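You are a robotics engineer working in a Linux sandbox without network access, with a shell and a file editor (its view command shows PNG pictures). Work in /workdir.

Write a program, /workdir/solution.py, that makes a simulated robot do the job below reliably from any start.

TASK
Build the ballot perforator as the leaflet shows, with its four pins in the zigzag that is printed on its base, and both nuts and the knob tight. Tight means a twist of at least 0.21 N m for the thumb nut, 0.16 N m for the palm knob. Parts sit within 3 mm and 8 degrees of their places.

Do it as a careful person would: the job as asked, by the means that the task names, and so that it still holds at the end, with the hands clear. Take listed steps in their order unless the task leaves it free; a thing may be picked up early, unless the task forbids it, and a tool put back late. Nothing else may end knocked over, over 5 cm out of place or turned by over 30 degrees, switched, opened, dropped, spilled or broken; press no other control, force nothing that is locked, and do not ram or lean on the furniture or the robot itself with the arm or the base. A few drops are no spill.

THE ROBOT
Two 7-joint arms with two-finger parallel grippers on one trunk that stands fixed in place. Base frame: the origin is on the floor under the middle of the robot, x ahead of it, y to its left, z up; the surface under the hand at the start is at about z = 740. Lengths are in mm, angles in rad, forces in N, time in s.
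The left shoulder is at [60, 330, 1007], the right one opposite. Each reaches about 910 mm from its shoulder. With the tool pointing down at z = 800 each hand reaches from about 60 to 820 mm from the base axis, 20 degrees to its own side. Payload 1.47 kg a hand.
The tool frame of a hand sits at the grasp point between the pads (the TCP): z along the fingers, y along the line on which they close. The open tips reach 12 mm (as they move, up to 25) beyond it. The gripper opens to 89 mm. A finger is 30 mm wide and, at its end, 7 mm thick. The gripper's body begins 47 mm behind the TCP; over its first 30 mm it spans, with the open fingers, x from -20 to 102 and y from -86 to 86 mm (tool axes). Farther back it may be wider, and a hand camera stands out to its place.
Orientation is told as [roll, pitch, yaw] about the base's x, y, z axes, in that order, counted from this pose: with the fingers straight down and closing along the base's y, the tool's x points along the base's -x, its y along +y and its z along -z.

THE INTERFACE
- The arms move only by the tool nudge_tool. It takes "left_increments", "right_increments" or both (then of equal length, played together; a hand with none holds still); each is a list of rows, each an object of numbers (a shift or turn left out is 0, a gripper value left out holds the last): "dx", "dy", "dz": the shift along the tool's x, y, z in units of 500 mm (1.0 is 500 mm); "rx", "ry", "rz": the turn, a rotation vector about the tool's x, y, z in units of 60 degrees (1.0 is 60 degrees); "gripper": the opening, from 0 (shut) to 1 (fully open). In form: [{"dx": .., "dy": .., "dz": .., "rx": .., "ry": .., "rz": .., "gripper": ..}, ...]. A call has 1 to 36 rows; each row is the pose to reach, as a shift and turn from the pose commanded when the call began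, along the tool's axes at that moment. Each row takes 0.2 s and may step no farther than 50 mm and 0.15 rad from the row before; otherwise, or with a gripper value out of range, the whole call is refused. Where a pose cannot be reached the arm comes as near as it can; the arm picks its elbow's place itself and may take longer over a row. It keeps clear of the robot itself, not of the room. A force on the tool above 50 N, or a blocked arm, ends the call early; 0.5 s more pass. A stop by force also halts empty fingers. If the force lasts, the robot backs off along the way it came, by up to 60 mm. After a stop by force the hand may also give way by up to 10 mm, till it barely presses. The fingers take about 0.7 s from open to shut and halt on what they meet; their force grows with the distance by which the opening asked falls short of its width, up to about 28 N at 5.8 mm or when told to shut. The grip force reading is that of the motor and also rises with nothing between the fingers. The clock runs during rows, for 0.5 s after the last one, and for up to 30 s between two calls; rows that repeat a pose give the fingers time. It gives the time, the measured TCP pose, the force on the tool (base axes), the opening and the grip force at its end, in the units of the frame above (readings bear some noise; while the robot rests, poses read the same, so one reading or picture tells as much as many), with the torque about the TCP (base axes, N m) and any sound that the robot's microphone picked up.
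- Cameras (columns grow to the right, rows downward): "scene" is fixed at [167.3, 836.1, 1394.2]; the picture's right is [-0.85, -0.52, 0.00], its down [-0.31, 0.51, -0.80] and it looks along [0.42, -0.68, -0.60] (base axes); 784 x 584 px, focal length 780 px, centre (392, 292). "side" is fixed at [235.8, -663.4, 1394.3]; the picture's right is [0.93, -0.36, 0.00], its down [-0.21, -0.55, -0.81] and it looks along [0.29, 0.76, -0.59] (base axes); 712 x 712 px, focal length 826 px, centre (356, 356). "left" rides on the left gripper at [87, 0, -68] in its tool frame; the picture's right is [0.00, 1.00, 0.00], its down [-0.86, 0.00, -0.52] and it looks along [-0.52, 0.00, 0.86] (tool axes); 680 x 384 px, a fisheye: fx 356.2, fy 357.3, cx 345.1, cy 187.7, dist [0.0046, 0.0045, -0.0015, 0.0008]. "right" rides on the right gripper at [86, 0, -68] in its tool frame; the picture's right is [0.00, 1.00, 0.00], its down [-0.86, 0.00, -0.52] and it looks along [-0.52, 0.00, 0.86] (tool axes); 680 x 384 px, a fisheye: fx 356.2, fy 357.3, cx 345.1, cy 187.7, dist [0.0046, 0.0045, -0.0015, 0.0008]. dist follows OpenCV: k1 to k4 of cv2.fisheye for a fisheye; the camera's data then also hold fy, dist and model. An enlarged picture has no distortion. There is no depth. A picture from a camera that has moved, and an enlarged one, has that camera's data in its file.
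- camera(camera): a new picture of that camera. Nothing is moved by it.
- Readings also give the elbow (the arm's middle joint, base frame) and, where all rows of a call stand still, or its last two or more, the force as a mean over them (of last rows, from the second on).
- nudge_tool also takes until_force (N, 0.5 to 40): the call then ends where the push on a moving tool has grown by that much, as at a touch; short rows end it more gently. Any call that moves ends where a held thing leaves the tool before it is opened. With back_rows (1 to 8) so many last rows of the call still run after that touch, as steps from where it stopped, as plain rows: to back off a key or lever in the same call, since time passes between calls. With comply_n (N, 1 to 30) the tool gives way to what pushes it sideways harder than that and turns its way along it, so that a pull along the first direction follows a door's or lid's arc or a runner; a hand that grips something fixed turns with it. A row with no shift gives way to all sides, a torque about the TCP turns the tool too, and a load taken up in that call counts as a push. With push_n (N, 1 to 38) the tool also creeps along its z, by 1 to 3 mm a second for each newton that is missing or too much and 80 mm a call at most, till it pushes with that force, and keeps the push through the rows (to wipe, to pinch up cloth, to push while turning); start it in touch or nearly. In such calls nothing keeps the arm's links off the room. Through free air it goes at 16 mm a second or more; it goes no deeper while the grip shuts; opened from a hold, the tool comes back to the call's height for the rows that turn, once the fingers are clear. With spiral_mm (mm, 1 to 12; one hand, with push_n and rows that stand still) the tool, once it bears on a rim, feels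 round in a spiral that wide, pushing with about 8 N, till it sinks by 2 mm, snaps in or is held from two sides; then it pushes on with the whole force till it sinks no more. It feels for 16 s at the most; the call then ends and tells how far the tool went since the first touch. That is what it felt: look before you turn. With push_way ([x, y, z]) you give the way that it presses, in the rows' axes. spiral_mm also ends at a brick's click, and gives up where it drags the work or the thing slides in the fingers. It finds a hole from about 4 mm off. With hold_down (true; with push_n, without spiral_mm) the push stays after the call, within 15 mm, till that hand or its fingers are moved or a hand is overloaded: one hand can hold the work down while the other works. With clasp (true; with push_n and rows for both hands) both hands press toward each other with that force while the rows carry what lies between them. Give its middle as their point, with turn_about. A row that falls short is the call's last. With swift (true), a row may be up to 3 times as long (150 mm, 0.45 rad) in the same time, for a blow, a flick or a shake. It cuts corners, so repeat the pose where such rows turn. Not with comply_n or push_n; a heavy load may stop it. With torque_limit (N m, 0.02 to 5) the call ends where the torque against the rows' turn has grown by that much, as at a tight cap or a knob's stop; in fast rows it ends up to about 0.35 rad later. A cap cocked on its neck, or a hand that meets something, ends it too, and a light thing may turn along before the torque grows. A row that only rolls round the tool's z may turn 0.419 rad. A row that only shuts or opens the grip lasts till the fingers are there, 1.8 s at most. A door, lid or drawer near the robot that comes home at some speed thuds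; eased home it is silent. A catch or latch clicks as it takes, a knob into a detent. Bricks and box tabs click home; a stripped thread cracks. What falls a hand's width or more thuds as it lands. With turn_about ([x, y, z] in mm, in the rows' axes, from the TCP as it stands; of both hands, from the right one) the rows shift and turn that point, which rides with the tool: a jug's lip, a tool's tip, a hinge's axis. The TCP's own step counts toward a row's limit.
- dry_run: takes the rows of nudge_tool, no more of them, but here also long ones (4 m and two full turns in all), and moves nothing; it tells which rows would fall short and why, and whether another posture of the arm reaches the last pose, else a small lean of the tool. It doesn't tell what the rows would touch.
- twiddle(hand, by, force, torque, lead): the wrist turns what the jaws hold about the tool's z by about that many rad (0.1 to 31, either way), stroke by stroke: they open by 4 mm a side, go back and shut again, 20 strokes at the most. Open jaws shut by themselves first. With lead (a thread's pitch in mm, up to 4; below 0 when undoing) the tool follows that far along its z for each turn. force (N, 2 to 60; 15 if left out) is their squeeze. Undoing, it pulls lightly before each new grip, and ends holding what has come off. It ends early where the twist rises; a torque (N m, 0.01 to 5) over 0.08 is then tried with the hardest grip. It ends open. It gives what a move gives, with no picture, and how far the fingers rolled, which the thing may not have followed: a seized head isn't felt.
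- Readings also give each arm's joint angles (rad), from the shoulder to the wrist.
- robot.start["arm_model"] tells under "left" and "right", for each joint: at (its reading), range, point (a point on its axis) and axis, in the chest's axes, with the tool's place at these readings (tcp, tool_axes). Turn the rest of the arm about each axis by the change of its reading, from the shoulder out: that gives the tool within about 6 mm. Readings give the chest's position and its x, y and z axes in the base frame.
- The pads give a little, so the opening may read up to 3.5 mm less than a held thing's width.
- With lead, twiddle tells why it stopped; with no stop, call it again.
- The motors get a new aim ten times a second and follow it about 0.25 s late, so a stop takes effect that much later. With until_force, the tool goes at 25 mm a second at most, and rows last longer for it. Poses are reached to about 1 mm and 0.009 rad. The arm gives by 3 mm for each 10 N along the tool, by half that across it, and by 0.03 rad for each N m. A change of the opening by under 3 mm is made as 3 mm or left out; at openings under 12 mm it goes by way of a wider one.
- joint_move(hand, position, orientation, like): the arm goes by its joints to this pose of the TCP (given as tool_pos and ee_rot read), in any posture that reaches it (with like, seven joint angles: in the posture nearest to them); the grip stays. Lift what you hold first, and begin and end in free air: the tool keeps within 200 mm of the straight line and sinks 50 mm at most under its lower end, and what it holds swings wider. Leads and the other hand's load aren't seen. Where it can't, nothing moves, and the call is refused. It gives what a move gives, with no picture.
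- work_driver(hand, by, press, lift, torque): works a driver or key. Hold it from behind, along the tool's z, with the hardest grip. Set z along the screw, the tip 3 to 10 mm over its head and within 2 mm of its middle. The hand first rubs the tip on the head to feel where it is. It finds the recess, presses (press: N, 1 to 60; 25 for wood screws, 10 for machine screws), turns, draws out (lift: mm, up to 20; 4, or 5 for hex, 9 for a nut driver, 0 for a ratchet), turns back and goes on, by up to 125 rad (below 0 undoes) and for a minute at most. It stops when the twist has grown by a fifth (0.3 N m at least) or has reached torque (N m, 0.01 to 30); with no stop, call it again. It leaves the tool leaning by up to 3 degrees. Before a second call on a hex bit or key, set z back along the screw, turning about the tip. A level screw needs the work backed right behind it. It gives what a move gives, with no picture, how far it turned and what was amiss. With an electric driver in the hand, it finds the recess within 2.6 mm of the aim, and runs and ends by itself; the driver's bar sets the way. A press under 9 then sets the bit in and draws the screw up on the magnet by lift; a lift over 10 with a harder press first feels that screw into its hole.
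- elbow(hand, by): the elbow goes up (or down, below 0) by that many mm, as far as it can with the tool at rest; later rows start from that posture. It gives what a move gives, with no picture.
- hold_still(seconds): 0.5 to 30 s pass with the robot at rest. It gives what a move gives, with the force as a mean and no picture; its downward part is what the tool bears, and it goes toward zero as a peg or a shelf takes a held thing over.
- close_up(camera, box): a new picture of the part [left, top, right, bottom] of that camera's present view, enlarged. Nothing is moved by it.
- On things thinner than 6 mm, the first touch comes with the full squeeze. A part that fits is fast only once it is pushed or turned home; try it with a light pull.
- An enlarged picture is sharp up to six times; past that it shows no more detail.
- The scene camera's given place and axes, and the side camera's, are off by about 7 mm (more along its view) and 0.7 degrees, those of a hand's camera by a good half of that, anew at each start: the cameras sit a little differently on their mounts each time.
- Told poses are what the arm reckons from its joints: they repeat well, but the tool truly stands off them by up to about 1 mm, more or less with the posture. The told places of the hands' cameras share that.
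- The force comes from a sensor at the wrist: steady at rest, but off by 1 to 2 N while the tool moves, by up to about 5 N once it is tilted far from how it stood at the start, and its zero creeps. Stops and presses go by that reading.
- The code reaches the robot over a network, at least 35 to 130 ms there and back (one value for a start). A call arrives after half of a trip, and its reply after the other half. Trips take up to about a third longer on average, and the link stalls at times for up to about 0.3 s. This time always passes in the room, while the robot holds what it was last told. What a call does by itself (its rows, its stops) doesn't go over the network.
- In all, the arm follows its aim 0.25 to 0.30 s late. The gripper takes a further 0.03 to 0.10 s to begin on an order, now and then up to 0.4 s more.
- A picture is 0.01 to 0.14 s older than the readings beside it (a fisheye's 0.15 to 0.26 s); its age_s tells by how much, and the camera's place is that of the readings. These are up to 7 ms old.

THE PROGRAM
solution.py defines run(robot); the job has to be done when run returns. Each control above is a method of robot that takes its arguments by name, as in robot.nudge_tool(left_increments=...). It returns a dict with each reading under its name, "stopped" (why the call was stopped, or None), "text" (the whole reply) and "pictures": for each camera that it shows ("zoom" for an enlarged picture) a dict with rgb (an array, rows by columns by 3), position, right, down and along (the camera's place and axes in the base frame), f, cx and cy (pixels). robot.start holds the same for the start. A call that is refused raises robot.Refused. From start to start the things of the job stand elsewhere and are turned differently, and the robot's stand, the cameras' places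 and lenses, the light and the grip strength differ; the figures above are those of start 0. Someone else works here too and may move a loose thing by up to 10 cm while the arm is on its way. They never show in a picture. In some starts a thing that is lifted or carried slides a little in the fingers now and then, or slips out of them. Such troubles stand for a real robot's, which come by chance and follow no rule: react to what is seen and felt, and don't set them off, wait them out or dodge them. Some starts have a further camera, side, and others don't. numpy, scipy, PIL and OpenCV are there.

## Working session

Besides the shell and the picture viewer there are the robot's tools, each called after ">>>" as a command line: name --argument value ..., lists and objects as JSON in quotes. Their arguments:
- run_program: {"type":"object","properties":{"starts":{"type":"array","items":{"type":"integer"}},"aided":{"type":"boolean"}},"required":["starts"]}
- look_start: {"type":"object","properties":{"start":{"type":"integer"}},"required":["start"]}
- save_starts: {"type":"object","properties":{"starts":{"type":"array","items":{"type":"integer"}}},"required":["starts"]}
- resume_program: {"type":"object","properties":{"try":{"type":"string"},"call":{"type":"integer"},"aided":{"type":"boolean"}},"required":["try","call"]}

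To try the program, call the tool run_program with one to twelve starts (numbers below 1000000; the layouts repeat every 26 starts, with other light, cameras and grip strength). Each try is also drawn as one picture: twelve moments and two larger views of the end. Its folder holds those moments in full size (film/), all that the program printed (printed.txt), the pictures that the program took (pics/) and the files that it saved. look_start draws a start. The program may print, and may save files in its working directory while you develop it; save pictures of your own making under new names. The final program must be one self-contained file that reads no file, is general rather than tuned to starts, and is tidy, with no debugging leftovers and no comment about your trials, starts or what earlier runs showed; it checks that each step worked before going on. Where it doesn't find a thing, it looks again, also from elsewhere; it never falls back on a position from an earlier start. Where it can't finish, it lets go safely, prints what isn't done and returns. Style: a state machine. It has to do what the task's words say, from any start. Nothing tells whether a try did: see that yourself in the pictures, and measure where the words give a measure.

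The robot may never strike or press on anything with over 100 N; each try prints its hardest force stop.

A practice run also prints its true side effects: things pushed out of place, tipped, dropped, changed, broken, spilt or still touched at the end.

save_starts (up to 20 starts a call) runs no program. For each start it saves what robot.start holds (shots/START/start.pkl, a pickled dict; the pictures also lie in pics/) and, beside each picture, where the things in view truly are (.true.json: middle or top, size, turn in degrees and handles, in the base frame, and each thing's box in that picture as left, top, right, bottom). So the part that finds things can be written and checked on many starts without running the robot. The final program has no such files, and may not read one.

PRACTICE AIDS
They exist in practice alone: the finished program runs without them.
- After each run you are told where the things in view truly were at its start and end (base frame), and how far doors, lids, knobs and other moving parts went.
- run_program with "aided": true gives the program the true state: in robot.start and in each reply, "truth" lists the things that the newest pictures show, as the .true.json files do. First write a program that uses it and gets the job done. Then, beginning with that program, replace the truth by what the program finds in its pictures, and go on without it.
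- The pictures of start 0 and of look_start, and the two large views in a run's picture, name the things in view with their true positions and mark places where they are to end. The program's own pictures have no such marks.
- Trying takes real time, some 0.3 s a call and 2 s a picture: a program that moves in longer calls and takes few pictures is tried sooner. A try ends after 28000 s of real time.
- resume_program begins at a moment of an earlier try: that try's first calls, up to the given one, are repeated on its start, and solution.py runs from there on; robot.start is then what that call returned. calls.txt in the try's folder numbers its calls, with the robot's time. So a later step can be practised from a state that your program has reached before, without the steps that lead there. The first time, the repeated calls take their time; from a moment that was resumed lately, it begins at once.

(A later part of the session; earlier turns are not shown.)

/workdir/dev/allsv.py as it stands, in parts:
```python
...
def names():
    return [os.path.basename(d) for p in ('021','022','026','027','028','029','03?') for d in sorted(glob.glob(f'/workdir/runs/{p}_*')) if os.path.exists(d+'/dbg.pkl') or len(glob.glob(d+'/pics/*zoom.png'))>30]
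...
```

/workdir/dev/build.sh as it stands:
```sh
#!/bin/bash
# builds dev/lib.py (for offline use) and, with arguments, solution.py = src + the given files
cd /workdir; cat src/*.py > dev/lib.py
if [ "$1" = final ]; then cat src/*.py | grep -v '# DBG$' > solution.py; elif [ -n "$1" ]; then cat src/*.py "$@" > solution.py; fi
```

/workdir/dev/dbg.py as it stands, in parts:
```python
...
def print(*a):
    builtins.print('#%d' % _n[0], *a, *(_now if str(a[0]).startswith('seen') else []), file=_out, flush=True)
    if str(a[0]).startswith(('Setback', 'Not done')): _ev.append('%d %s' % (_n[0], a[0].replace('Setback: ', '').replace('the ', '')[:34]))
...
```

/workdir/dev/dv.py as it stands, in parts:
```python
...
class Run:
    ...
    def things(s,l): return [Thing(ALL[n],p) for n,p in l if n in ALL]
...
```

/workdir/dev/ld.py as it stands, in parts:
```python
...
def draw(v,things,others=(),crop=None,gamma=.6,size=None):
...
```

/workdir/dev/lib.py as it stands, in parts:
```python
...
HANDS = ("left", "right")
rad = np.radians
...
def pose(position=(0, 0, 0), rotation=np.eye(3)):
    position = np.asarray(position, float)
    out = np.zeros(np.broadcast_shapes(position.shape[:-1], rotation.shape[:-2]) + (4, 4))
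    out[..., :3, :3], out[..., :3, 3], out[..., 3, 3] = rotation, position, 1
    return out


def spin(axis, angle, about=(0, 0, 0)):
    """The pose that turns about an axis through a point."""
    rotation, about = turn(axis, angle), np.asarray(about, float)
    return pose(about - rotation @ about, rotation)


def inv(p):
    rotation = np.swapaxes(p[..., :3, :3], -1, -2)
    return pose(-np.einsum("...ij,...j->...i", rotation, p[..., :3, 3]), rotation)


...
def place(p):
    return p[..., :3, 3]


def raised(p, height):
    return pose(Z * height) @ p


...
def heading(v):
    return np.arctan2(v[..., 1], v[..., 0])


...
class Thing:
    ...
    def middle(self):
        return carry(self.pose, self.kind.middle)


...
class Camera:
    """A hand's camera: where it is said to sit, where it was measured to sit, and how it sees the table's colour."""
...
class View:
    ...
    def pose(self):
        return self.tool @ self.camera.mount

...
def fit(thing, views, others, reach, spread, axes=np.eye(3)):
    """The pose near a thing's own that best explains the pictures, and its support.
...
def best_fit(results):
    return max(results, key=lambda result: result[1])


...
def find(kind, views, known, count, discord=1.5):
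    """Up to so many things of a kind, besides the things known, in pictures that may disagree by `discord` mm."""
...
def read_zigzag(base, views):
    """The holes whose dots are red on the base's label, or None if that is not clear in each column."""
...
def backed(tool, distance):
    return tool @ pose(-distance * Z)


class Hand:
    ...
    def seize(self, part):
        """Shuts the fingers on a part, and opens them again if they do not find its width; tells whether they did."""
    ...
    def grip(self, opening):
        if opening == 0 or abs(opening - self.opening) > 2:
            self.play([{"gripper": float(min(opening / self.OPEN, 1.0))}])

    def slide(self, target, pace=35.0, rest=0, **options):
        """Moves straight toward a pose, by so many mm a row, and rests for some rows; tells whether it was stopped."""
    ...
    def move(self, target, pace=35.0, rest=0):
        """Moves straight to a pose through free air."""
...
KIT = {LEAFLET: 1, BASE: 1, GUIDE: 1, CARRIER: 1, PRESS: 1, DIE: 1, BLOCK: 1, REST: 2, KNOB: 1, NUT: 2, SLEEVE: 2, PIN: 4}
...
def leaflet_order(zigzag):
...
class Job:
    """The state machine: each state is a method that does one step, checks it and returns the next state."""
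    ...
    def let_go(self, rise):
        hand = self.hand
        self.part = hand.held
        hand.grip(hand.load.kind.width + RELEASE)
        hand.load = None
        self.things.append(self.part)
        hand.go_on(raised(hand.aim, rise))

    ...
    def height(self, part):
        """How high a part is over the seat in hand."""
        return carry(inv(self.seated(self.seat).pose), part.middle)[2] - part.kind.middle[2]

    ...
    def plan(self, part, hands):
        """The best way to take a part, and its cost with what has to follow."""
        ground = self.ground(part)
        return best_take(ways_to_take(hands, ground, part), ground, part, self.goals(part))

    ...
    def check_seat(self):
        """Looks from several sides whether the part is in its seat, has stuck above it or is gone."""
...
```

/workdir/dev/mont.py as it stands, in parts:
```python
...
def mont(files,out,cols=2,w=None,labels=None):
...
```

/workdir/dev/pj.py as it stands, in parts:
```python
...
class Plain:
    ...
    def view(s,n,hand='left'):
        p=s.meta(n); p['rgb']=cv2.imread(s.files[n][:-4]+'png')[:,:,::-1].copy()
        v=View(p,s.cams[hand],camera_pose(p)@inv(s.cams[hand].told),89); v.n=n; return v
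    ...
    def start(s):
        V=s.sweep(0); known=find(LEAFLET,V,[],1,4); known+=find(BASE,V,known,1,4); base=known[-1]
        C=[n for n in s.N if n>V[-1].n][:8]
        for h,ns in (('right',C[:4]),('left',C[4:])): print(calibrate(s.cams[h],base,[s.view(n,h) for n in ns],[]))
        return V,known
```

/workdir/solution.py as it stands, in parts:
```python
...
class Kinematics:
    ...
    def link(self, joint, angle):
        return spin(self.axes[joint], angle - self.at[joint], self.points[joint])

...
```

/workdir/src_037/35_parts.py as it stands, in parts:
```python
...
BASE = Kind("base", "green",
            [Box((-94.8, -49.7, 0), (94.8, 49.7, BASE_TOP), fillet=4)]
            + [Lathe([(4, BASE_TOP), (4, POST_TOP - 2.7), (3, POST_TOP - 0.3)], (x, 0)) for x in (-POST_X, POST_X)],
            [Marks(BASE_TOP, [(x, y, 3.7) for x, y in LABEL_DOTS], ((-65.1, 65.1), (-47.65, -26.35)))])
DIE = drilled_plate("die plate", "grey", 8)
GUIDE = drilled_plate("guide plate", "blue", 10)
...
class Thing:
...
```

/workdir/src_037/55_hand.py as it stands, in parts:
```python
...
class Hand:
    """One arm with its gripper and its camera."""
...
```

```bash
cd /workdir && sed -n '40,200p' src/55_hand.py; sed -n '/^def way_to_press/,/^def way_to_sh/p' src/60_plan.py | head -30
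```

```text
    step = inv(first) @ second
    return norm(place(step)) < distance and norm(rotvec(step)) < angle


def backed(tool, distance):
    return tool @ pose(-distance * Z)


class Hand:
    """One arm with its gripper and its camera."""

    OPEN = 89.0
    SKY = TABLE + 145  # above this, a hand is clear of everything but the leaflet

    def __init__(self, link, side):
        self.link, self.side, start = link, side, link.robot.start
        self.arm = Kinematics(start["arm_model"][side], pose(start["chest position"], np.array(start["chest axes"]).T))
        self.lens = start["pictures"][side]
        told = inv(self.pose) @ camera_pose(self.lens)
        self.camera = Camera(told, told)
        outward = np.sign(self.arm.shoulder[1])
        self.parked = pose((270, 530 * outward, 1060), turn(Z, np.pi) @ DOWN)
        self.aim = self.pose  # the pose last commanded, which the measured one scatters about
        self.load, self.span = None, 0.0  # the thing in the fingers, with its pose in the tool frame, and its width there

    def reading(self, name):
        return np.array(self.link.readings[f"{self.side}_{name}"], float)

    @property
    def pose(self):
        return pose(self.reading("tool_pos"), Rotation.from_euler("xyz", self.reading("ee_rot")).as_matrix() @ DOWN)

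    @property
    def joints(self):
        return self.reading("joint angles")

    @property
    def opening(self):
        return float(self.reading("grip_width"))

    @property
    def force(self):
        return self.reading("wrist_force")

    @property
    def held(self):
        return Thing(self.load.kind, self.pose @ self.load.pose)

    @property
    def holding(self):
        return abs(self.opening - self.span) < 4 and self.opening > 2 and self.reading("grasp_force") > 8

    def check_load(self):
        if self.load and not self.holding:
            self.link.call("hold_still", seconds=1.0)  # a part that only slides eases the grip for a moment
            if not self.holding:
                raise Setback(f"the {self.load.kind.name} has slipped")

    def seize(self, part):
        """Shuts the fingers on a part, and opens them again if they do not find its width; tells whether they did."""
        opening, self.span = self.opening, part.kind.width
        self.grip(0)
        if self.holding:
            self.load = Thing(part.kind, inv(self.pose) @ part.pose)
        else:
            self.grip(opening)
        return bool(self.load)

    def play(self, rows, **options):
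        return self.link.call("nudge_tool", **{f"{self.side}_increments": rows}, **options)["stopped"]

    def follow(self, steps, **options):
        """Plays shifts and turns from the present pose, one in each row."""
        rows = steps / np.repeat([500, rad(60)], 3)
        return self.play([dict(zip(("dx", "dy", "dz", "rx", "ry", "rz"), row)) for row in rows.tolist()], **options)

    def glide(self, whole, count, rest, **options):
        """Plays a shift and turn in so many even rows, and some more at rest."""
        return self.follow(np.minimum(np.arange(1, count + rest + 1) / count, 1)[:, None] * whole, **options)

    def rub(self, radius, force):
        """Presses down, and meanwhile moves to and fro over the spot in all directions."""
        angles = np.linspace(0, 2 * np.pi, 37)[1:]
        shifts, axes = radius * np.sin(2 * angles)[:, None] * (turn(Z, angles) @ X), self.aim[:3, :3]
        self.follow(np.c_[shifts @ axes, 0 * shifts], push_n=force, push_way=(-Z @ axes).tolist())
        self.aim = self.pose

    def grip(self, opening):
        if opening == 0 or abs(opening - self.opening) > 2:
            self.play([{"gripper": float(min(opening / self.OPEN, 1.0))}])

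    def slide(self, target, pace=35.0, rest=0, **options):
        """Moves straight toward a pose, by so many mm a row, and rests for some rows; tells whether it was stopped."""
        start, step = self.aim, inv(self.aim) @ target
        whole = np.r_[place(step), rotvec(step)]
        count = int(min(max(norm(whole[:3]) / pace, norm(whole[3:]) / 0.13), 35 - rest)) + 1
        stopped = self.glide(whole, count, rest, **options)
        self.aim = target
        if stopped:
            got = place(inv(start) @ self.pose) @ whole[:3] / (whole[:3] @ whole[:3] + 1e-9)
            self.aim = start @ twist(np.clip(got, 0, 1) * whole) if "line" in stopped else self.pose
        self.check_load()
        return bool(stopped)

    def move(self, target, pace=35.0, rest=0):
        """Moves straight to a pose through free air."""
        for tolerance in (3, 6):
            if self.slide(target, pace, rest):
                raise Setback(f"the {self.side} arm was stopped on its way")
            if norm(place(self.pose) - place(target)) < tolerance:
                return
            self.aim = self.pose
        raise Setback(f"the {self.side} arm falls short of a pose")

    def wind(self, centre, angle, pace=0.145, rest=0, **options):
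        """Turns the hand clockwise, seen from above, about the upright through a point; tells whether it was stopped."""
        local = inv(self.aim)
        stopped = self.glide(np.r_[0, 0, 0, -angle * local[:3, 2]], int(abs(angle) / pace) + 1, rest,
                             turn_about=carry(local, centre).tolist(), **options)
        self.aim = self.pose if stopped else spin(Z, -angle, centre) @ self.aim
        return bool(stopped)

    def torque(self, centre):
        """The torque on the hand about the upright through a point."""
        return (self.reading("torque") + np.cross(place(self.pose) - centre, self.force) / 1000)[2]

    def outline(self, tools):
        """Points on the hand and on what it carries, at each of some tool poses."""
        load = [carry(self.load.pose, self.load.kind.skin)] if self.load else []
        return carry(tools, np.concatenate([*gripper_points(round(self.opening)), *load]))

    def clear(self, ground, tools, margin):
        return ground.gap(self.outline(tools), margin) > margin

    def above(self, tools, level):
        return self.outline(tools)[..., 2].min(-1) > level

    def aloft(self, ground, tool, joints):
        """The nearest pose over a tool pose from which the arm may swing freely, and its posture."""
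        inward = unit((self.arm.shoulder - place(tool)) * (1, 1, 0))
        shifts = grid((0, 40, 80, 130, 200), np.arange(0, 241, 20))
        tools = pose(shifts @ np.array([inward, Z])) @ tool
        postures, costs = self.arm.postures(tools, joints, 0.5)
        costs = costs + norm(shifts * (1.5, 1)) / 40 + 50 * ~self.clear(ground, tools, 25)
        costs = costs + 20 * ~self.above(tools, self.SKY)
        for k in np.argsort(costs)[:np.isfinite(costs).sum()]:
            if self.clear(ground, between(tool, tools[k]), 3).all() and ground.arm_room(self.arm, postures[[k]]) > 0:
                return tools[k], postures[k]
        raise Setback(f"the {self.side} hand has no free way up")

    def joint_move(self, joints, halvings=4):
        """Goes to a posture. A way on which the tool would stray, or which the robot refuses, is gone in two halves."""
        postures = np.linspace(self.joints, joints, 11)
        tools = self.arm.forward(postures)[0]
        stray = place(tools) - np.linspace(place(tools[0]), place(tools[-1]), 11)
        straight = norm(stray).max() < 130 and stray[:, 2].min() > -25
        if not (straight and self.try_posture(joints, tools[-1])):
            if not halvings:
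                self.arm.shunned.append(joints)
                raise Setback(f"the {self.side} arm finds no way to a posture")
            for posture in postures[5::5]:
def way_to_press(hands, ground, points):
    """A pose that has the tips of the shut fingers just over one of some points, the first ones rather, or None."""
    which, bearing, lean = grid(range(len(points)), rad(np.arange(0, 360, 15)), rad([0, 20, 40])).T
    tools = touching(points[which.astype(int)] + 6 * Z, turn(Z, bearing) @ DOWN @ turn(X, lean))
    costs = ground.crowding(tools, 0) + 0.5 * which + 2 * lean
    return min((way for hand in hands for way in reaches(hand, ground, tools, costs)), key=lambda way: way.cost, default=None)


def upright_grip(part, bearing):
    """The tool poses that hold a nut or the knob from straight above."""
    kind = part.kind
    tips = carry(part.pose, (kind.waist - kind.depths[0] + 1.5) * Z)
    return backed(pose(tips, turn(Z, bearing) @ DOWN), tip_reach(kind.width))


def way_to_turn(hands, ground, part):
    """A pose for going on with a nut or the knob that is on its thread, or None."""
    tools = upright_grip(part, rad(np.arange(0, 360, 15)))
    costs = ground.crowding(tools, part.kind.width + RELEASE)
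    ways = [way for hand in hands for way in reaches(hand, ground, tools, costs, [raised(tools, STANDOFF)])]
    return min(ways, key=lambda way: way.cost - 0.1 * way.hand.arm.clockwise * way.joints[6], default=None)


def free_turn(hand, ground, tool, centre, sense):
    """How far the hand can turn from a pose about the upright through a point, clockwise for a sense of 1."""
    step = np.pi / 6  # from one flat of a nut to the next
    room = 2.6 - sense * hand.arm.clockwise * hand.joints[6]
    angles = step * np.arange(1, int(np.clip(room / step, 0, 9)) + 1)
    return step * np.cumprod(np.isfinite(ground.crowding(spin(Z, -sense * angles, centre) @ tool, hand.opening))).sum()
```

```bash
cd /workdir && cat > dev/tmp2.py <<'E'
from pj import *
from ld import *
import pickle
p=Plain('038_start30008'); S=pickle.load(open('/tmp/s30008.pkl','rb')); p.cams={h:Camera(*c) for h,c in S['cams'].items()}
base=Thing(BASE,S['base']); die=Thing(DIE,base.pose@pose((0,0,20)))
pics=[];names=[]
def desc(w): 
    D=inv(base.pose)@w; return place(D), np.degrees(np.arcsin(D[2,:2])), np.degrees(heading(D[:3,0]))
for ns in ((159,163,167),(179,183,188),(199,203,208),(397,402,406)):
    for h in HANDS:
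        V=[p.view(n,h) for n in ns]
        w,q=best_fit(fit(Thing(GUIDE,base.pose@pose((0,0,81))@spin(Y,rad(t))),V,[base,die],8,(1,1,3,2,3,.5),base.pose[:3,:3]) for t in (0,-6,6))
        b,qb=fit(base,V,[die,Thing(GUIDE,w)],6,(2,2,1,.15,.15,1))
        print(ns,h,'%.2f'%q,*desc(w),'| base %.2f'%qb,*desc(b))
        if h=='right' and ns[0] in(159,397): pics+=[draw(v,[Thing(GUIDE,w)]) for v in V]; names+=map(str,ns)
for n in (113,120,153): pics.append(draw(p.view(n),[])); names.append(str(n))
mont(pics,'/workdir/v/a.png',3,500,names)
E
cd dev && python tmp2.py; grep -n "GUIDE\|^def plate" -A1 ../src/35_parts.py | head -30
```

```text
(159, 163, 167) left 0.51 [-1.42 -0.96 69.56] [-5.07  2.81] 0.2523899812013263 | base 0.46 [-1.77 -1.79 -2.68] [ 0.04 -0.11] 0.04081865425138442
(159, 163, 167) right 0.75 [-0.44 -0.06 79.9 ] [-5.03  0.15] 0.24152813975991078 | base 0.71 [-0.12  0.15 -0.1 ] [0.04 0.01] -0.10327232051078968
(179, 183, 188) left 0.52 [-0.74  0.47 69.23] [-4.37 -3.07] 0.6114561080476166 | base 0.40 [ 3.38  2.12 -1.36] [0.03 0.1 ] 0.025017175334215862
(179, 183, 188) right 0.76 [-0.54 -0.26 79.99] [-5.08 -0.14] 0.33627685161821785 | base 0.76 [-0.22  0.07 -0.37] [-0.01 -0.06] -0.03704345082645841
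(199, 203, 208) left 0.55 [-0.9   0.53 68.6 ] [-5.06 -4.24] 0.4135663171055837 | base 0.38 [ 3.21  1.86 -1.53] [-0.    0.11] -0.013932030145662973
(199, 203, 208) right 0.76 [-0.45 -0.22 79.78] [-4.97  0.08] 0.3204491766003582 | base 0.66 [-0.19 -0.14 -0.43] [ 0.04 -0.09] -0.09866798601325132
(397, 402, 406) left 0.54 [-0.68 -0.51 68.43] [-4.96  2.95] 0.48683330992704676 | base 0.40 [ 3.17  2.15 -1.56] [0.01 0.1 ] 0.00414779037985505
(397, 402, 406) right 0.80 [-0.55 -0.14 79.95] [-5.13 -0.03] 0.44414160231208244 | base 0.74 [-0.29  0.08 -0.29] [0.01 0.01] -0.06421965412789968
51:GUIDE = drilled_plate("guide plate", "blue", 10)
52-CARRIER = drilled_plate("pin plate", "yellow", 8)
--
55:             [Marks(9.5, POST_BORES), Marks(0, POST_BORES, facing=-1)], width=52, waist=GUIDE.waist, depths=GUIDE.depths)
56-SLEEVE = Kind("buffer sleeve", "red", [Lathe([(8.9, 0), (9.94, 1.5), (9.94, 18.5), (8.9, 20)])],
--
70:PLATES = (DIE, GUIDE, CARRIER, PRESS)
71-TIGHT = {NUT: 0.21, KNOB: 0.16}  # N m
```

View /workdir/v/a.png

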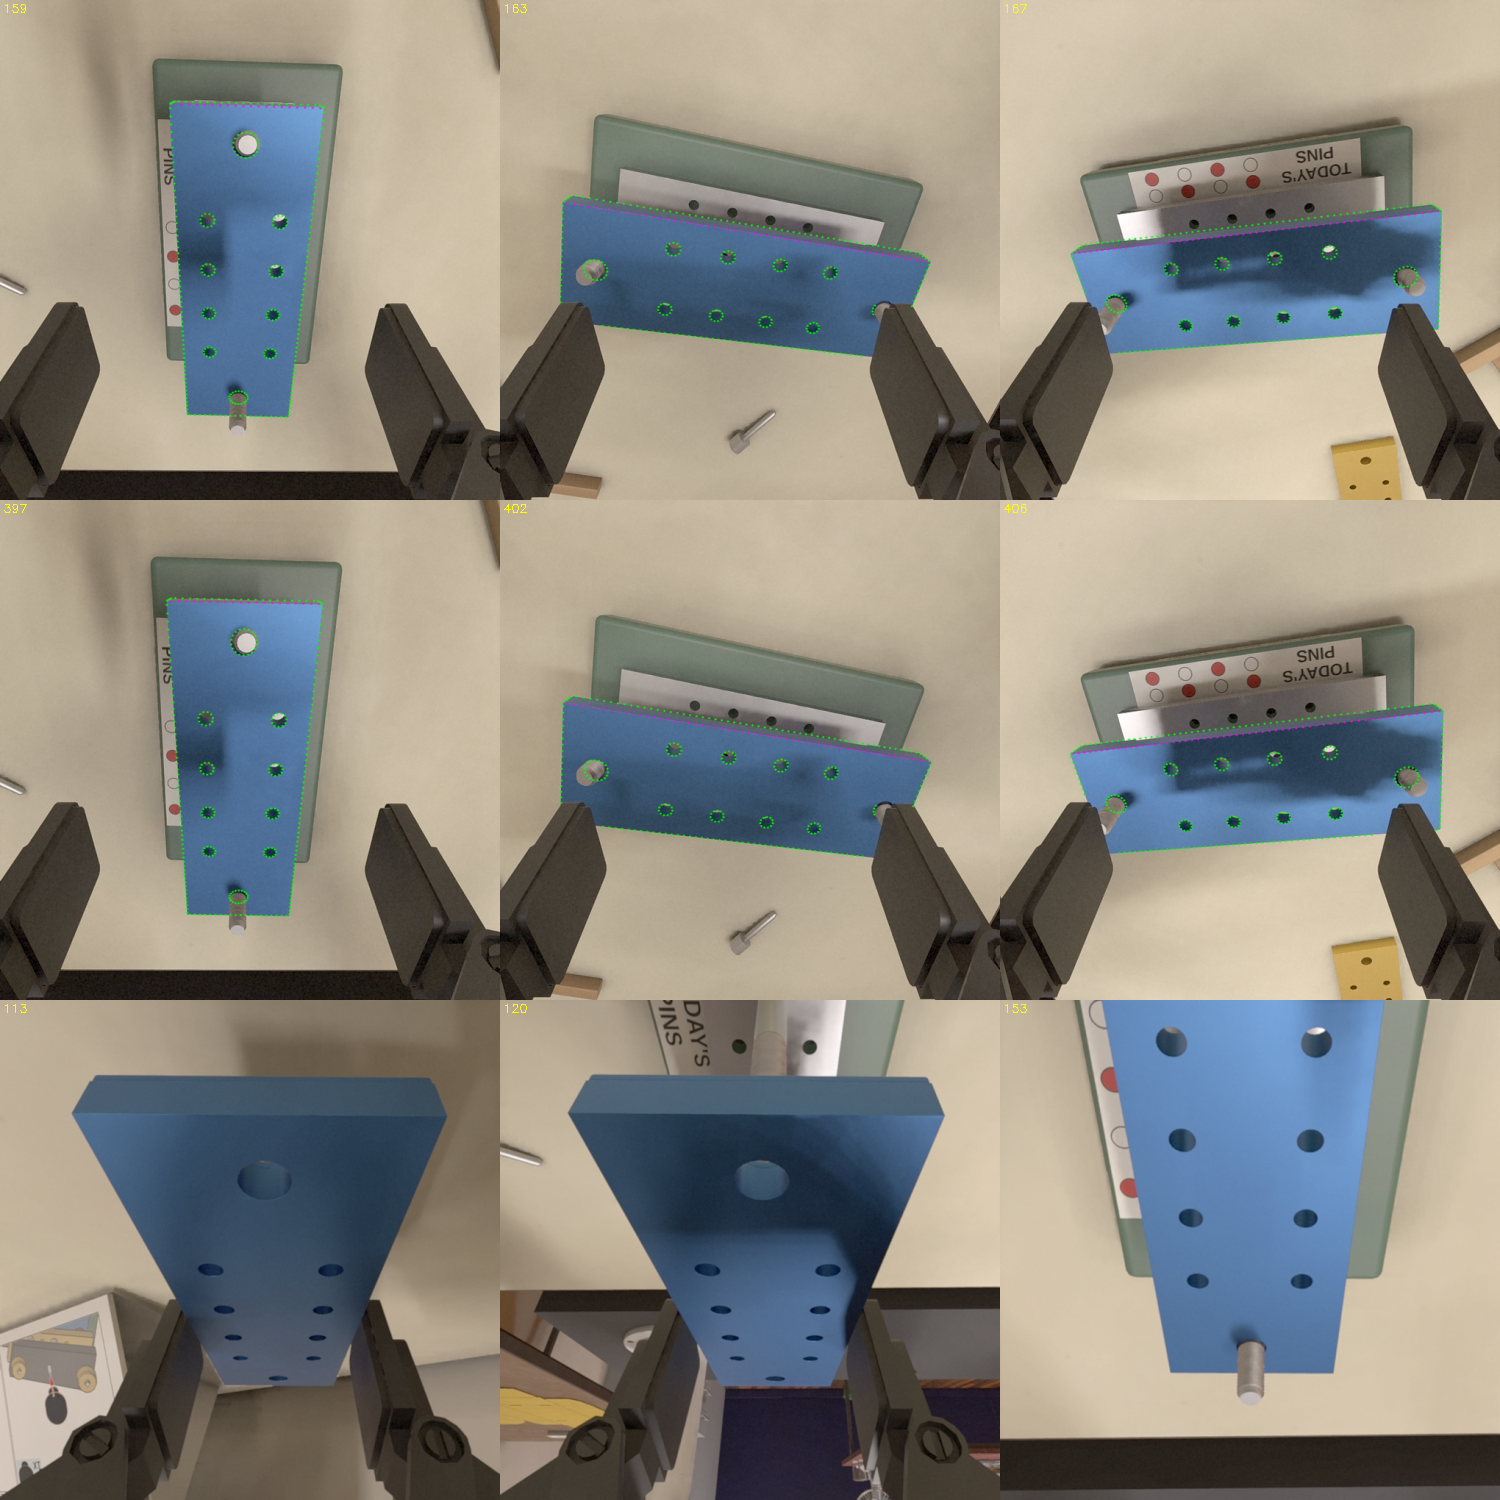

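```bash
cd /workdir && sed -n '1,96p;104,160p' src/60_plan.py; sed -n '1,52p' src/35_parts.py
```

```text
# ---------------------------------------------------------------------------------------------- planning

STANDOFF = 55.0  # how far before a grip the hand takes its last look
RELEASE = 9.0  # by how much the fingers open to let go


@dataclass
class Reach:
    """A hand's pose for taking or leaving a thing."""
    hand: Hand
    tool: np.ndarray
    joints: np.ndarray
    cost: float
    index: int  # of the candidate that it was chosen from
    opening: float = 0.0


@dataclass
class Goal:
    """Poses at which a load may be let go, what each costs, and from how far above it is brought there."""
    poses: np.ndarray
    costs: np.ndarray
    rise: float
    fitting: bool = False  # on the base, not on the table


def grip_frames(thing):
    """Frames at a thing's waist, y along a line on which the fingers can close and z downward, and their costs."""
    kind, axes = thing.kind, thing.pose[:3, :3]
    waist = carry(thing.pose, kind.waist * Z)
    if kind.round:
        level = np.cross(axes[:, 2], Z if abs(axes[2, 2]) < 0.99 else X)
        closing = turn(axes[:, 2], rad(np.arange(0, 360, 15 if abs(axes[2, 2]) > 0.7 else 7.5))) @ unit(level)
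        closing = closing[np.abs(closing[:, 2]) < 0.4]
        down = unit(closing * closing[:, 2:] - Z)
        return pose(waist, np.stack([np.cross(closing, down), closing, down], -1)), 4 * np.abs(closing[:, 2])
    axes = axes @ turn(X, np.pi * (axes[2, 2] < 0))
    along, roll, half = grid((0, -10, 10, -22, 22, -36, 36), rad([0, -7, 7, -14, 14]), (0, np.pi)).T
    frames = pose(waist + along[:, None] * axes[:, 0], axes @ turn(X, roll) @ turn(Z, half) @ DOWN)
    return frames, (along / 16) ** 2 + 14 * np.abs(roll)


def grips(thing):
    """Tool poses that grip a thing, a cost for how weakly each one holds it, and how far each one leans."""
    kind, (frames, frame_costs) = thing.kind, grip_frames(thing)
    toppled = kind.round and not kind.tilt and abs(thing.pose[2, 2]) < 0.7
    depths = kind.width * np.array([0.43, 0.33, 0.23]) if toppled else kind.depths
    pitch, side, depth = grid(rad(np.arange(-40, 65, 8)), (0, -6, 6, -11.5, 11.5), depths).T
    bite = (depth - (15.5 + side * np.sign(pitch)) * np.abs(np.sin(pitch))) / np.cos(pitch)
    offsets = pose(rotation=turn(Y, pitch)) @ pose(np.c_[-side, 0 * side, bite - tip_reach(kind.width)])
    costs = 1.2 * np.abs(pitch) + 0.04 * np.abs(side) + 0.35 * np.maximum(depths[0] - np.minimum(bite, depth), 0)
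    askew = kind.width / 2 * np.abs(frames[:, :3, 1] @ thing.pose[:3, 2])  # how much higher one of the fingers ends
    firm = bite - askew[:, None] > (2.0 if kind is PIN else 1.2 if kind.round else 3.3 - kind.waist)
    return (frames[:, None] @ offsets)[firm], (frame_costs[:, None] + costs)[firm], np.broadcast_to(pitch, firm.shape)[firm]


def reaches(hand, ground, tools, costs, also=()):
    """The cheaper candidates that an arm can take up, the cheapest first; `also` lists poses passed on the way."""
    order = np.flatnonzero(np.isfinite(costs) & (norm(carry(tools, -240 * Z) - hand.arm.shoulder) < 770))
    order, found = order[np.argsort(costs[order])], []
    for chosen in np.array_split(order, len(order) // 60 + 1):
        postures, strain = hand.arm.postures(tools[chosen], hand.joints, 0.02)
        room = ground.arm_room(hand.arm, postures)
        total = costs[chosen] + 0.6 * strain + 0.04 * np.maximum(50 - room, 0)
        fine = np.isfinite(strain) & (room > 0)
        chosen, postures, total = chosen[fine], postures[fine], total[fine]
        for passed in also:
            total += 0.4 / len(also) * hand.arm.postures(passed[chosen], postures, 1.0)[1]
        found += [Reach(hand, tools[k], q, cost, k) for k, q, cost in zip(chosen, postures, total) if cost < np.inf]
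        if len(found) > 30:
            break
    return sorted(found, key=lambda reach: reach.cost)


def ways_to_take(hands, ground, thing):
    """Ways to grip a thing where it lies, the cheapest first."""
    tools, costs, leans = grips(thing)
    wide, narrow = thing.kind.width + 12, thing.kind.width + 6
    options = np.array([ground.crowding(tools, wide), ground.crowding(tools, narrow) + 0.7])
    costs = costs + options.min(0)
    free = np.isfinite(costs)
    costs[free] += 0.3 * ground.crowding(backed(tools[free], STANDOFF), wide)
    costs[free] += 0.3 * ground.crowding(tools[free], thing.kind.width)
    passed = [backed(tools, STANDOFF), raised(tools, 35)]
    ways = [way for hand in hands for lean in np.unique(leans)
            for way in reaches(hand, ground, tools, np.where(leans == lean, costs, np.inf), passed)]
    for way in ways:
        way.opening = (wide, narrow)[options[:, way.index].argmin()]
    return sorted(ways, key=lambda way: way.cost)


def spins(kind):
    """The turns about its own z that leave a thing the same."""
    return spin(Z, rad(np.arange(0, 360, 15 if kind.round else 180)))



def hold_cost(hand, load):
    """What it costs to fit a part that is held so: screws need the tool's axis, a pin's tip has to be in view."""
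    axis = load.pose[:3, 2]
    if load.kind in TIGHT:
        return 0.0 if angle_between(axis, -Z) < rad(7) and abs(carry(load.pose, load.kind.waist * Z)[0]) < 5 else np.inf
    if load.kind is PIN:
        sight = angle_between(axis, place(hand.camera.mount) - place(load.pose))
        return np.inf if sight < rad(15) else 1.5 * (axis[0] < -0.2 or sight < rad(22))
    return 0.0


def way_to_leave(hand, ground, load, goal):
    """The cheapest way to bring a load to a goal, or None."""
    tools, costs = goal.poses @ inv(load.pose), goal.costs + (hold_cost(hand, load) if goal.fitting else 0.0)
    costs[(tools[:, 2, 2] > 0.02) | (np.abs(tools[:, 2, 1]) > 0.45)] = np.inf
    costs[costs < np.inf] += ground.crowding(tools[costs < np.inf], load.kind.width + RELEASE)
    ways = reaches(hand, ground, tools, costs, [raised(tools, goal.rise)])
    winding = 0.4 * (goal.fitting and load.kind in TIGHT)  # a wrist that is wound back gives a long first stroke
    return min(ways, key=lambda way: way.cost + winding * hand.arm.clockwise * way.joints[6], default=None)


def table_goal(ground, kind, attitude, cost):
    """Free places on the table for a part in some attitude; where the fingers stand out under it, a little higher."""
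    attitudes = attitude @ spins(kind) if kind.round and abs(attitude[2, 2]) < 0.99 else [attitude]
    poses = np.concatenate([pose(spot) @ spin(Z, rad(np.arange(0, 360, 20))) @ kind.lying(each)
                            for spot in ground.free_spots(kind.size / 2, 2) for each in attitudes])
    drops, costs = (0, 3, 6, 10), cost + np.repeat([0.0, 1.5], len(poses) // 2)
    return Goal(np.concatenate([raised(poses, drop) for drop in drops]),
                np.concatenate([costs + 0.7 * drop for drop in drops]), STANDOFF)


def best_take(takes, ground, thing, goals):
    """Of ways to take a thing, the one that is cheapest together with a way to one of the goals, and that cost."""
    best, least = None, np.inf
    for goal in goals:
        known = {}
        for take in takes:
            if take.cost + goal.costs.min() + 0.3 > least or sum(way is not None for way in known.values()) > 40:
                break
            load = Thing(thing.kind, inv(take.tool) @ thing.pose)
            key = (take.hand, *np.rint(place(load.pose) / 3), *np.rint(20 * load.pose[:3, 2]))
            if key not in known:
                known[key] = way_to_leave(take.hand, ground, load, goal)
            if known[key] and take.cost + known[key].cost < least:
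                best, least = take, take.cost + known[key].cost
    return best, least


def touching(points, rotations):
    """Tool poses that have the tips of the shut fingers over points, with their lowest edge at that height."""
    low = np.abs(rotations[:, 2, :2]) @ (15.5, 6.5)
    return backed(pose(points + low[:, None] * Z, rotations), tip_reach(0))


def shoves(hand, ground, thing):
    """Strokes that bring a thing nearer or into the open: where the fingers start, how they move, and what that costs."""
# ---------------------------------------------------------------------------------------------- the kit

@dataclass(eq=False)
class Kind:
    """A sort of thing: its shape, its colour and how it is handled."""
    name: str
    colour: str
    solids: list
    marks: list = field(default_factory=list)
    tilt: float = 0.0  # of its z axis, as it usually lies on the table
    width: float = 0.0  # between the pads
    waist: float = 0.0  # the height at which it is gripped
    depths: tuple = ()  # how far below its waist the fingers may reach, the best first
    drops: tuple = (0,)  # how far above its seat it may be let go, since its hole or post guides it from there

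    def __post_init__(self):
        self.hull = np.concatenate([solid.hull for solid in self.solids])
        self.skin = np.concatenate([solid.skin(8.0) for solid in self.solids])
        self.middle = (self.hull.min(0) + self.hull.max(0)) / 2
        self.size = norm(np.ptp(self.hull, axis=0))
        self.round = isinstance(self.solids[0], Lathe)

    def lying(self, where):
        """A pose turned like a given one, with the middle over the origin and the lowest point at its height."""
        rotation = where[:3, :3]
        return pose([*-(rotation @ self.middle)[:2], -np.min(self.hull @ rotation[2])], rotation)

    def entry(self, where, start, way, grow):
        start, way = carry(inv(where), start), way @ where[:3, :3]
        return np.min([solid.entry(start, way, grow) for solid in self.solids], 0)


TABLE = 740.0
POST_X, POST_TOP, BASE_TOP = 62.0, 105.0, 20.0
PIN_HOLES = grid((-33, -11, 11, 33), (-14, 14))
LABEL_DOTS = grid((-3.85, 15.0, 33.85, 52.7), (-41.85, -32.15))
POST_BORES = [(x, 0, 4.5) for x in (-POST_X, POST_X)]


def drilled_plate(name, colour, thickness):
    holes = POST_BORES + [(x, y, 2.8) for x, y in PIN_HOLES]
    return Kind(name, colour, [Box((-75, -26, 0), (75, 26, thickness))], [Marks(thickness, holes)],
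                width=52, waist=thickness / 2, depths=tuple(thickness / 2 - np.array([1.2, 2.2, 3.2, 4.2])))


BASE = Kind("base", "green",
            [Box((-94.8, -49.7, 0), (94.8, 49.7, BASE_TOP), fillet=4)]
            + [Lathe([(4, BASE_TOP), (4, POST_TOP - 2.7), (3, POST_TOP - 0.3)], (x, 0)) for x in (-POST_X, POST_X)],
            [Marks(BASE_TOP, [(x, y, 3.7) for x, y in LABEL_DOTS], ((-65.1, 65.1), (-47.65, -26.35)))])
DIE = drilled_plate("die plate", "grey", 8)
GUIDE = drilled_plate("guide plate", "blue", 10)
CARRIER = drilled_plate("pin plate", "yellow", 8)
```

```bash
cd /workdir && cat > dev/mkat.py <<'E'
"""writes dev/at_state.py: the job's state of plain run 038_start30008 for resume experiments"""
from pj import *
import pickle,base64
p=Plain('038_start30008'); V,things=p.start(); base=things[-1]
C=[n for n in p.N if n>V[-1].n][:8]
zz=read_zigzag(base,[p.view(n,'right' if i<4 else 'left') for i,n in enumerate(C)])
for kind in KIT: things+=find(kind,V,things,KIT[kind]-sum(t.kind is kind for t in things))
print([(t.kind.name,t.middle.round()) for t in things],zz)
S=dict(cams={h:(c.told,c.mount,c.table_hue) for h,c in p.cams.items()},things=[(t.kind.name,t.pose) for t in things],zz=zz)
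open('at_state.py','w').write('\n_S = pickle.loads(base64.b64decode(%r))\n'%base64.b64encode(pickle.dumps(S))+'''
_init = Job.__init__
def _init2(self, robot):
    _init(self, robot)
    for h in self.hands:
        told, mount, hue = _S['cams'][h.side]; h.camera.mount = h.camera.told @ inv(told) @ mount; h.camera.table_hue = hue
    self.things = [Thing(next(k for k in KIT if k.name == n), p) for n, p in _S['things'] if n not in ('die plate', 'guide plate')]
    self.base = self.things[1]; self.open_seats = leaflet_order(_S['zz']); self.filled = [self.open_seats.pop(0)]
    self.seat = self.open_seats[0]; self.open_seats = self.open_seats[:1]
    self.survey = lambda: experiment(self)
Job.__init__ = _init2
''')
E
cd dev && python mkat.py | cut -c1-900; cat > x1.py <<'E'
def experiment(self):
    self.hand = self.hands[1]
    rub = Hand.rub
    for force in (7, 12):
        state = self.check_seat()()
        if self.height(self.part) < 2.5: break
        Hand.rub = lambda s, r, f: rub(s, 3.0, force)
        state()
    self.check_seat()
E
cd .. && dev/build.sh dev/dbg.py dev/at_state.py dev/x1.py && python -c "import solution" && grep -n "start\b" src/55_hand.py | head -4; cat dev/resume.py
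```

```text
[0.16 0.19 0.13 0.16]
[0.19 0.22 0.14 0.21]
[('leaflet', array([893., 247., 873.])), ('base', array([436., 173., 793.])), ('guide plate', array([810., 548., 745.])), ('pin plate', array([ 494., -104.,  744.])), ('press plate', array([670.,  61., 759.])), ('die plate', array([593., 524., 754.])), ('pin block', array([730., 240., 755.])), ('plate rest', array([625.,   3., 746.])), ('plate rest', array([596., 492., 745.])), ('palm knob', array([802., -45., 756.])), ('thumb nut', array([777.,  20., 747.])), ('thumb nut', array([ 743., -165.,  747.])), ('buffer sleeve', array([725., 427., 749.])), ('buffer sleeve', array([744., 362., 750.])), ('marking pin', array([603., 345., 745.])), ('marking pin', array([400., 341., 745.])), ('marking pin', array([666., 380., 744.])), ('marking pin', array([562., 341., 745.]))] [[-33.  14.]
 [-11. -14.]
 [ 11.  14.]
 [ 33. -14.]]
15:        self.robot, self.readings = robot, robot.start
32:def between(start, end):
34:    step = inv(start) @ end
36:    return np.array([start @ twist(np.r_[place(step), rotvec(step)] * (k + 1) / count) for k in range(count)])
"""resume.py RUN:CALL ... -> solution.py that goes on from the last snapshot at or before CALL"""
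import sys,pickle,base64,os
os.system('/workdir/dev/build.sh dev/dbg.py')
for a in sys.argv[1:]:
    r,c=a.split(':'); S=pickle.load(open(f'/workdir/runs/{r}/dbg.pkl','rb'))['snaps']; n=max(k for k in S if k<=int(c)); print(r,'call',n,S[n][:2])
    open('/workdir/solution.py','a').write('_SNAP.append(%r)\n'%base64.b64encode(pickle.dumps((n,S[n]))))
```

>>> save_starts --starts '[30008]'

```text
shots/30008: start.pkl, pics/000_scene.true.json, pics/000_right.true.json, pics/000_left.true.json, pics/000_side.true.json
```

```bash
cd /workdir && sed -n '10,30p' src/55_hand.py; grep -n "lens" src/55_hand.py
```

```text
class Link:
    """Calls the robot and keeps its newest readings."""

    def __init__(self, robot):
        self.robot, self.readings = robot, robot.start

    def call(self, name, **arguments):
        try:
            reply = getattr(self.robot, name)(**arguments)
        except self.robot.Refused as refusal:
            raise Refusal(f"{name} was refused: {refusal}") from None
        if "left_tool_pos" in reply:
            self.readings = reply
        return reply


def camera_pose(picture):
    axes = Rotation.from_matrix(np.c_[picture["right"], picture["down"], picture["along"]])
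    return pose(picture["position"], axes.as_matrix())

57:        self.lens = start["pictures"][side]
58:        told = inv(self.pose) @ camera_pose(self.lens)
257:            pixels = ((self.lens["cx"], self.lens["cy"])
258:                      + self.lens["f"] * angle_between(local, Z)[:, None] * unit(local[:, :2])).clip(0, (680, 384))
259:            half = np.clip(np.ptp(pixels, axis=0).max() / 2 + border * self.lens["f"] / norm(local).min(), 48, 192)
```

```bash
cd /workdir && python - <<'E'
s=open('dev/mkat.py').read()
s=s.replace("S=dict(cams","st=pickle.load(open('/workdir/shots/30008/start.pkl','rb')); st.pop('truth',0); [q.pop('rgb') for q in st['pictures'].values()]\nS=dict(start=st,cams")
s=s.replace("    _init(self, robot)\n","    _init(self, type('R', (), dict(start=_S['start']))); self.link.robot = robot; self.link.readings = robot.hold_still(seconds=0.5)\n    for h in self.hands: h.aim = h.pose\n")
open('dev/mkat.py','w').write(s)
E
cd dev && python mkat.py >/dev/null; cd .. && dev/build.sh dev/dbg.py dev/at_state.py dev/x1.py && python -c "
import solution as s
class R:
    def hold_still(self,**k): return s._S['start']
j=s.Job(R()); print(j.seat.kind.name, j.base.middle)"
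```

```text
guide plate [436.18 173.31 792.54]
```

>>> resume_program --try "038_start30008" --call 138 --aided true

```text
start 30008: the program ran to its end; ended at 347 s after 54 calls; force stops 0; side effects: none; picture: runs/040_start30008/film.png
truly, at the start (base frame, mm): perforator base middle [436.0, 173.0, 792.0], turned 178.0 degrees; die plate middle [593.0, 524.0, 754.0], turned -120.0 degrees; guide plate middle [811.0, 547.0, 745.0], turned 150.0 degrees; pin plate middle [494.0, -104.0, 744.0], turned 92.0 degrees; press plate middle [670.0, 61.0, 760.0], turned -45.0 degrees; marking pin middle [665.0, 380.0, 745.0], turned 139.0 degrees; marking pin middle [400.0, 342.0, 745.0], turned 143.0 degrees; marking pin middle [562.0, 341.0, 745.0], turned 179.0 degrees; marking pin middle [602.0, 345.0, 745.0], turned -171.0 degrees; buffer sleeve middle [743.0, 362.0, 750.0], turned -114.0 degrees; buffer sleeve middle [725.0, 427.0, 750.0], turned 98.0 degrees; thumb nut middle [777.0, 19.0, 747.0], turned -161.0 degrees; thumb nut middle [743.0, -166.0, 747.0], turned -94.0 degrees; palm knob middle [802.0, -45.0, 756.0], turned -97.0 degrees; plate rest middle [625.0, 3.0, 746.0], turned -62.0 degrees
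truly, at the end (base frame, mm): perforator base middle [436.0, 173.0, 792.0], turned 178.0 degrees; die plate middle [436.0, 174.0, 764.0], turned 178.0 degrees; guide plate middle [436.0, 174.0, 826.0], turned -1.0 degrees; pin plate middle [494.0, -104.0, 744.0], turned 92.0 degrees; press plate middle [670.0, 61.0, 760.0], turned -45.0 degrees; marking pin middle [665.0, 380.0, 745.0], turned 139.0 degrees; marking pin middle [400.0, 342.0, 745.0], turned 143.0 degrees; marking pin middle [562.0, 341.0, 745.0], turned 179.0 degrees; marking pin middle [602.0, 345.0, 745.0], turned -171.0 degrees; buffer sleeve middle [743.0, 362.0, 750.0], turned -114.0 degrees; buffer sleeve middle [725.0, 427.0, 750.0], turned 98.0 degrees; thumb nut middle [777.0, 19.0, 747.0], turned -161.0 degrees; thumb nut middle [743.0, -166.0, 747.0], turned -94.0 degrees; palm knob middle [802.0, -45.0, 756.0], turned -97.0 degrees
filled 1 real 100 cpu 8 events 1
```

```bash
cd /workdir && grep -E "VERIFY|push_n|until_force|Trace|Error" runs/040_start30008/log.txt | sed -E 's/ +/ /g' | cut -c1-230
```

```text
#12 VERIFY guide plate 0.80 [-0.27 -0.23 52.28]
#15 r nudge 36 {'until_force': 4} p 473.4 173.2 858.6 F 0.0 -0.6 1.0 w 0.0 16.4 stopped in row 23 (right hand): FORCE
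#16 r nudge 36 {'push_n': 7, 'push_way': [0.0, 0.0, 1.0]} p 473.9 174.0 858.5 F -2.1 -2.0 7.7 w 0.0 16.7
#31 VERIFY guide plate 0.77 [-0.27 -0.24 52.06]
#34 r nudge 36 {'until_force': 4} p 473.5 173.4 858.6 F -0.1 -0.5 1.5 w 0.0 16.4 stopped in row 23 (right hand): FORCE
#35 r nudge 36 {'push_n': 12, 'push_way': [0.0, 0.0, 1.0]} p 474.6 174.8 858.4 F -1.1 -2.0 11.6 w 0.0 16.0
#50 VERIFY guide plate 0.76 [-0.26 -0.33 52.04]
```

```bash
cd /workdir && cat > dev/x2.py <<'E'
def experiment(self):
    self.hand = self.hands[1]
    self.check_seat()()
    self.seat = None
    self.take, cost = self.plan(self.part, self.hands)
    print('TAKE', self.take.hand.side, cost, place(inv(self.part.pose) @ self.take.tool), self.part.pose[2, 0])
    state = self.approach
    while state.__func__ is not Job.pick: state = state()
    hand, part, tool = self.hand, self.part, self.take.tool
    hand.grip(self.take.opening); hand.move(backed(tool, 40)); hand.slide(backed(tool, 4), 5, until_force=6); hand.slide(tool, 1, until_force=4)
    self.things.remove(part); hand.seize(part); self.gripped_at = self.attempts
    for k in range(15):
        hand.slide(raised(hand.aim, 3), 1.5, rest=2)
        if hand.force[2] < -9: print('STUCK'); hand.slide(raised(hand.aim, -4), 1.5); self.let_go(50); return None
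    return self.inspect
E
dev/build.sh dev/dbg.py dev/at_state.py dev/x2.py && python -c "import solution"
```

```text
(no output)
```

>>> resume_program --try "038_start30008" --call 138 --aided true

```text
start 30008: the program ran to its end; ended at 337 s after 57 calls; force stops 0; side effects: none; picture: runs/041_start30008/film.png
truly, at the start (base frame, mm): perforator base middle [436.0, 173.0, 792.0], turned 178.0 degrees; die plate middle [593.0, 524.0, 754.0], turned -120.0 degrees; guide plate middle [811.0, 547.0, 745.0], turned 150.0 degrees; pin plate middle [494.0, -104.0, 744.0], turned 92.0 degrees; press plate middle [670.0, 61.0, 760.0], turned -45.0 degrees; marking pin middle [665.0, 380.0, 745.0], turned 139.0 degrees; marking pin middle [400.0, 342.0, 745.0], turned 143.0 degrees; marking pin middle [562.0, 341.0, 745.0], turned 179.0 degrees; marking pin middle [602.0, 345.0, 745.0], turned -171.0 degrees; buffer sleeve middle [743.0, 362.0, 750.0], turned -114.0 degrees; buffer sleeve middle [725.0, 427.0, 750.0], turned 98.0 degrees; thumb nut middle [777.0, 19.0, 747.0], turned -161.0 degrees; thumb nut middle [743.0, -166.0, 747.0], turned -94.0 degrees; palm knob middle [802.0, -45.0, 756.0], turned -97.0 degrees; plate rest middle [625.0, 3.0, 746.0], turned -62.0 degrees
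truly, at the end (base frame, mm): perforator base middle [436.0, 173.0, 792.0], turned 178.0 degrees; die plate middle [436.0, 174.0, 764.0], turned 178.0 degrees; guide plate middle [437.0, 173.0, 773.0], turned -2.0 degrees; pin plate middle [494.0, -104.0, 744.0], turned 92.0 degrees; press plate middle [670.0, 61.0, 760.0], turned -45.0 degrees; marking pin middle [665.0, 380.0, 745.0], turned 139.0 degrees; marking pin middle [400.0, 342.0, 745.0], turned 143.0 degrees; marking pin middle [562.0, 341.0, 745.0], turned 179.0 degrees; marking pin middle [602.0, 345.0, 745.0], turned -171.0 degrees; buffer sleeve middle [743.0, 362.0, 750.0], turned -114.0 degrees; buffer sleeve middle [725.0, 427.0, 750.0], turned 98.0 degrees; thumb nut middle [777.0, 19.0, 747.0], turned -161.0 degrees; thumb nut middle [743.0, -166.0, 747.0], turned -94.0 degrees; palm knob middle [802.0, -45.0, 756.0], turned -97.0 degrees
filled 2 real 119 cpu 10 events 0
```

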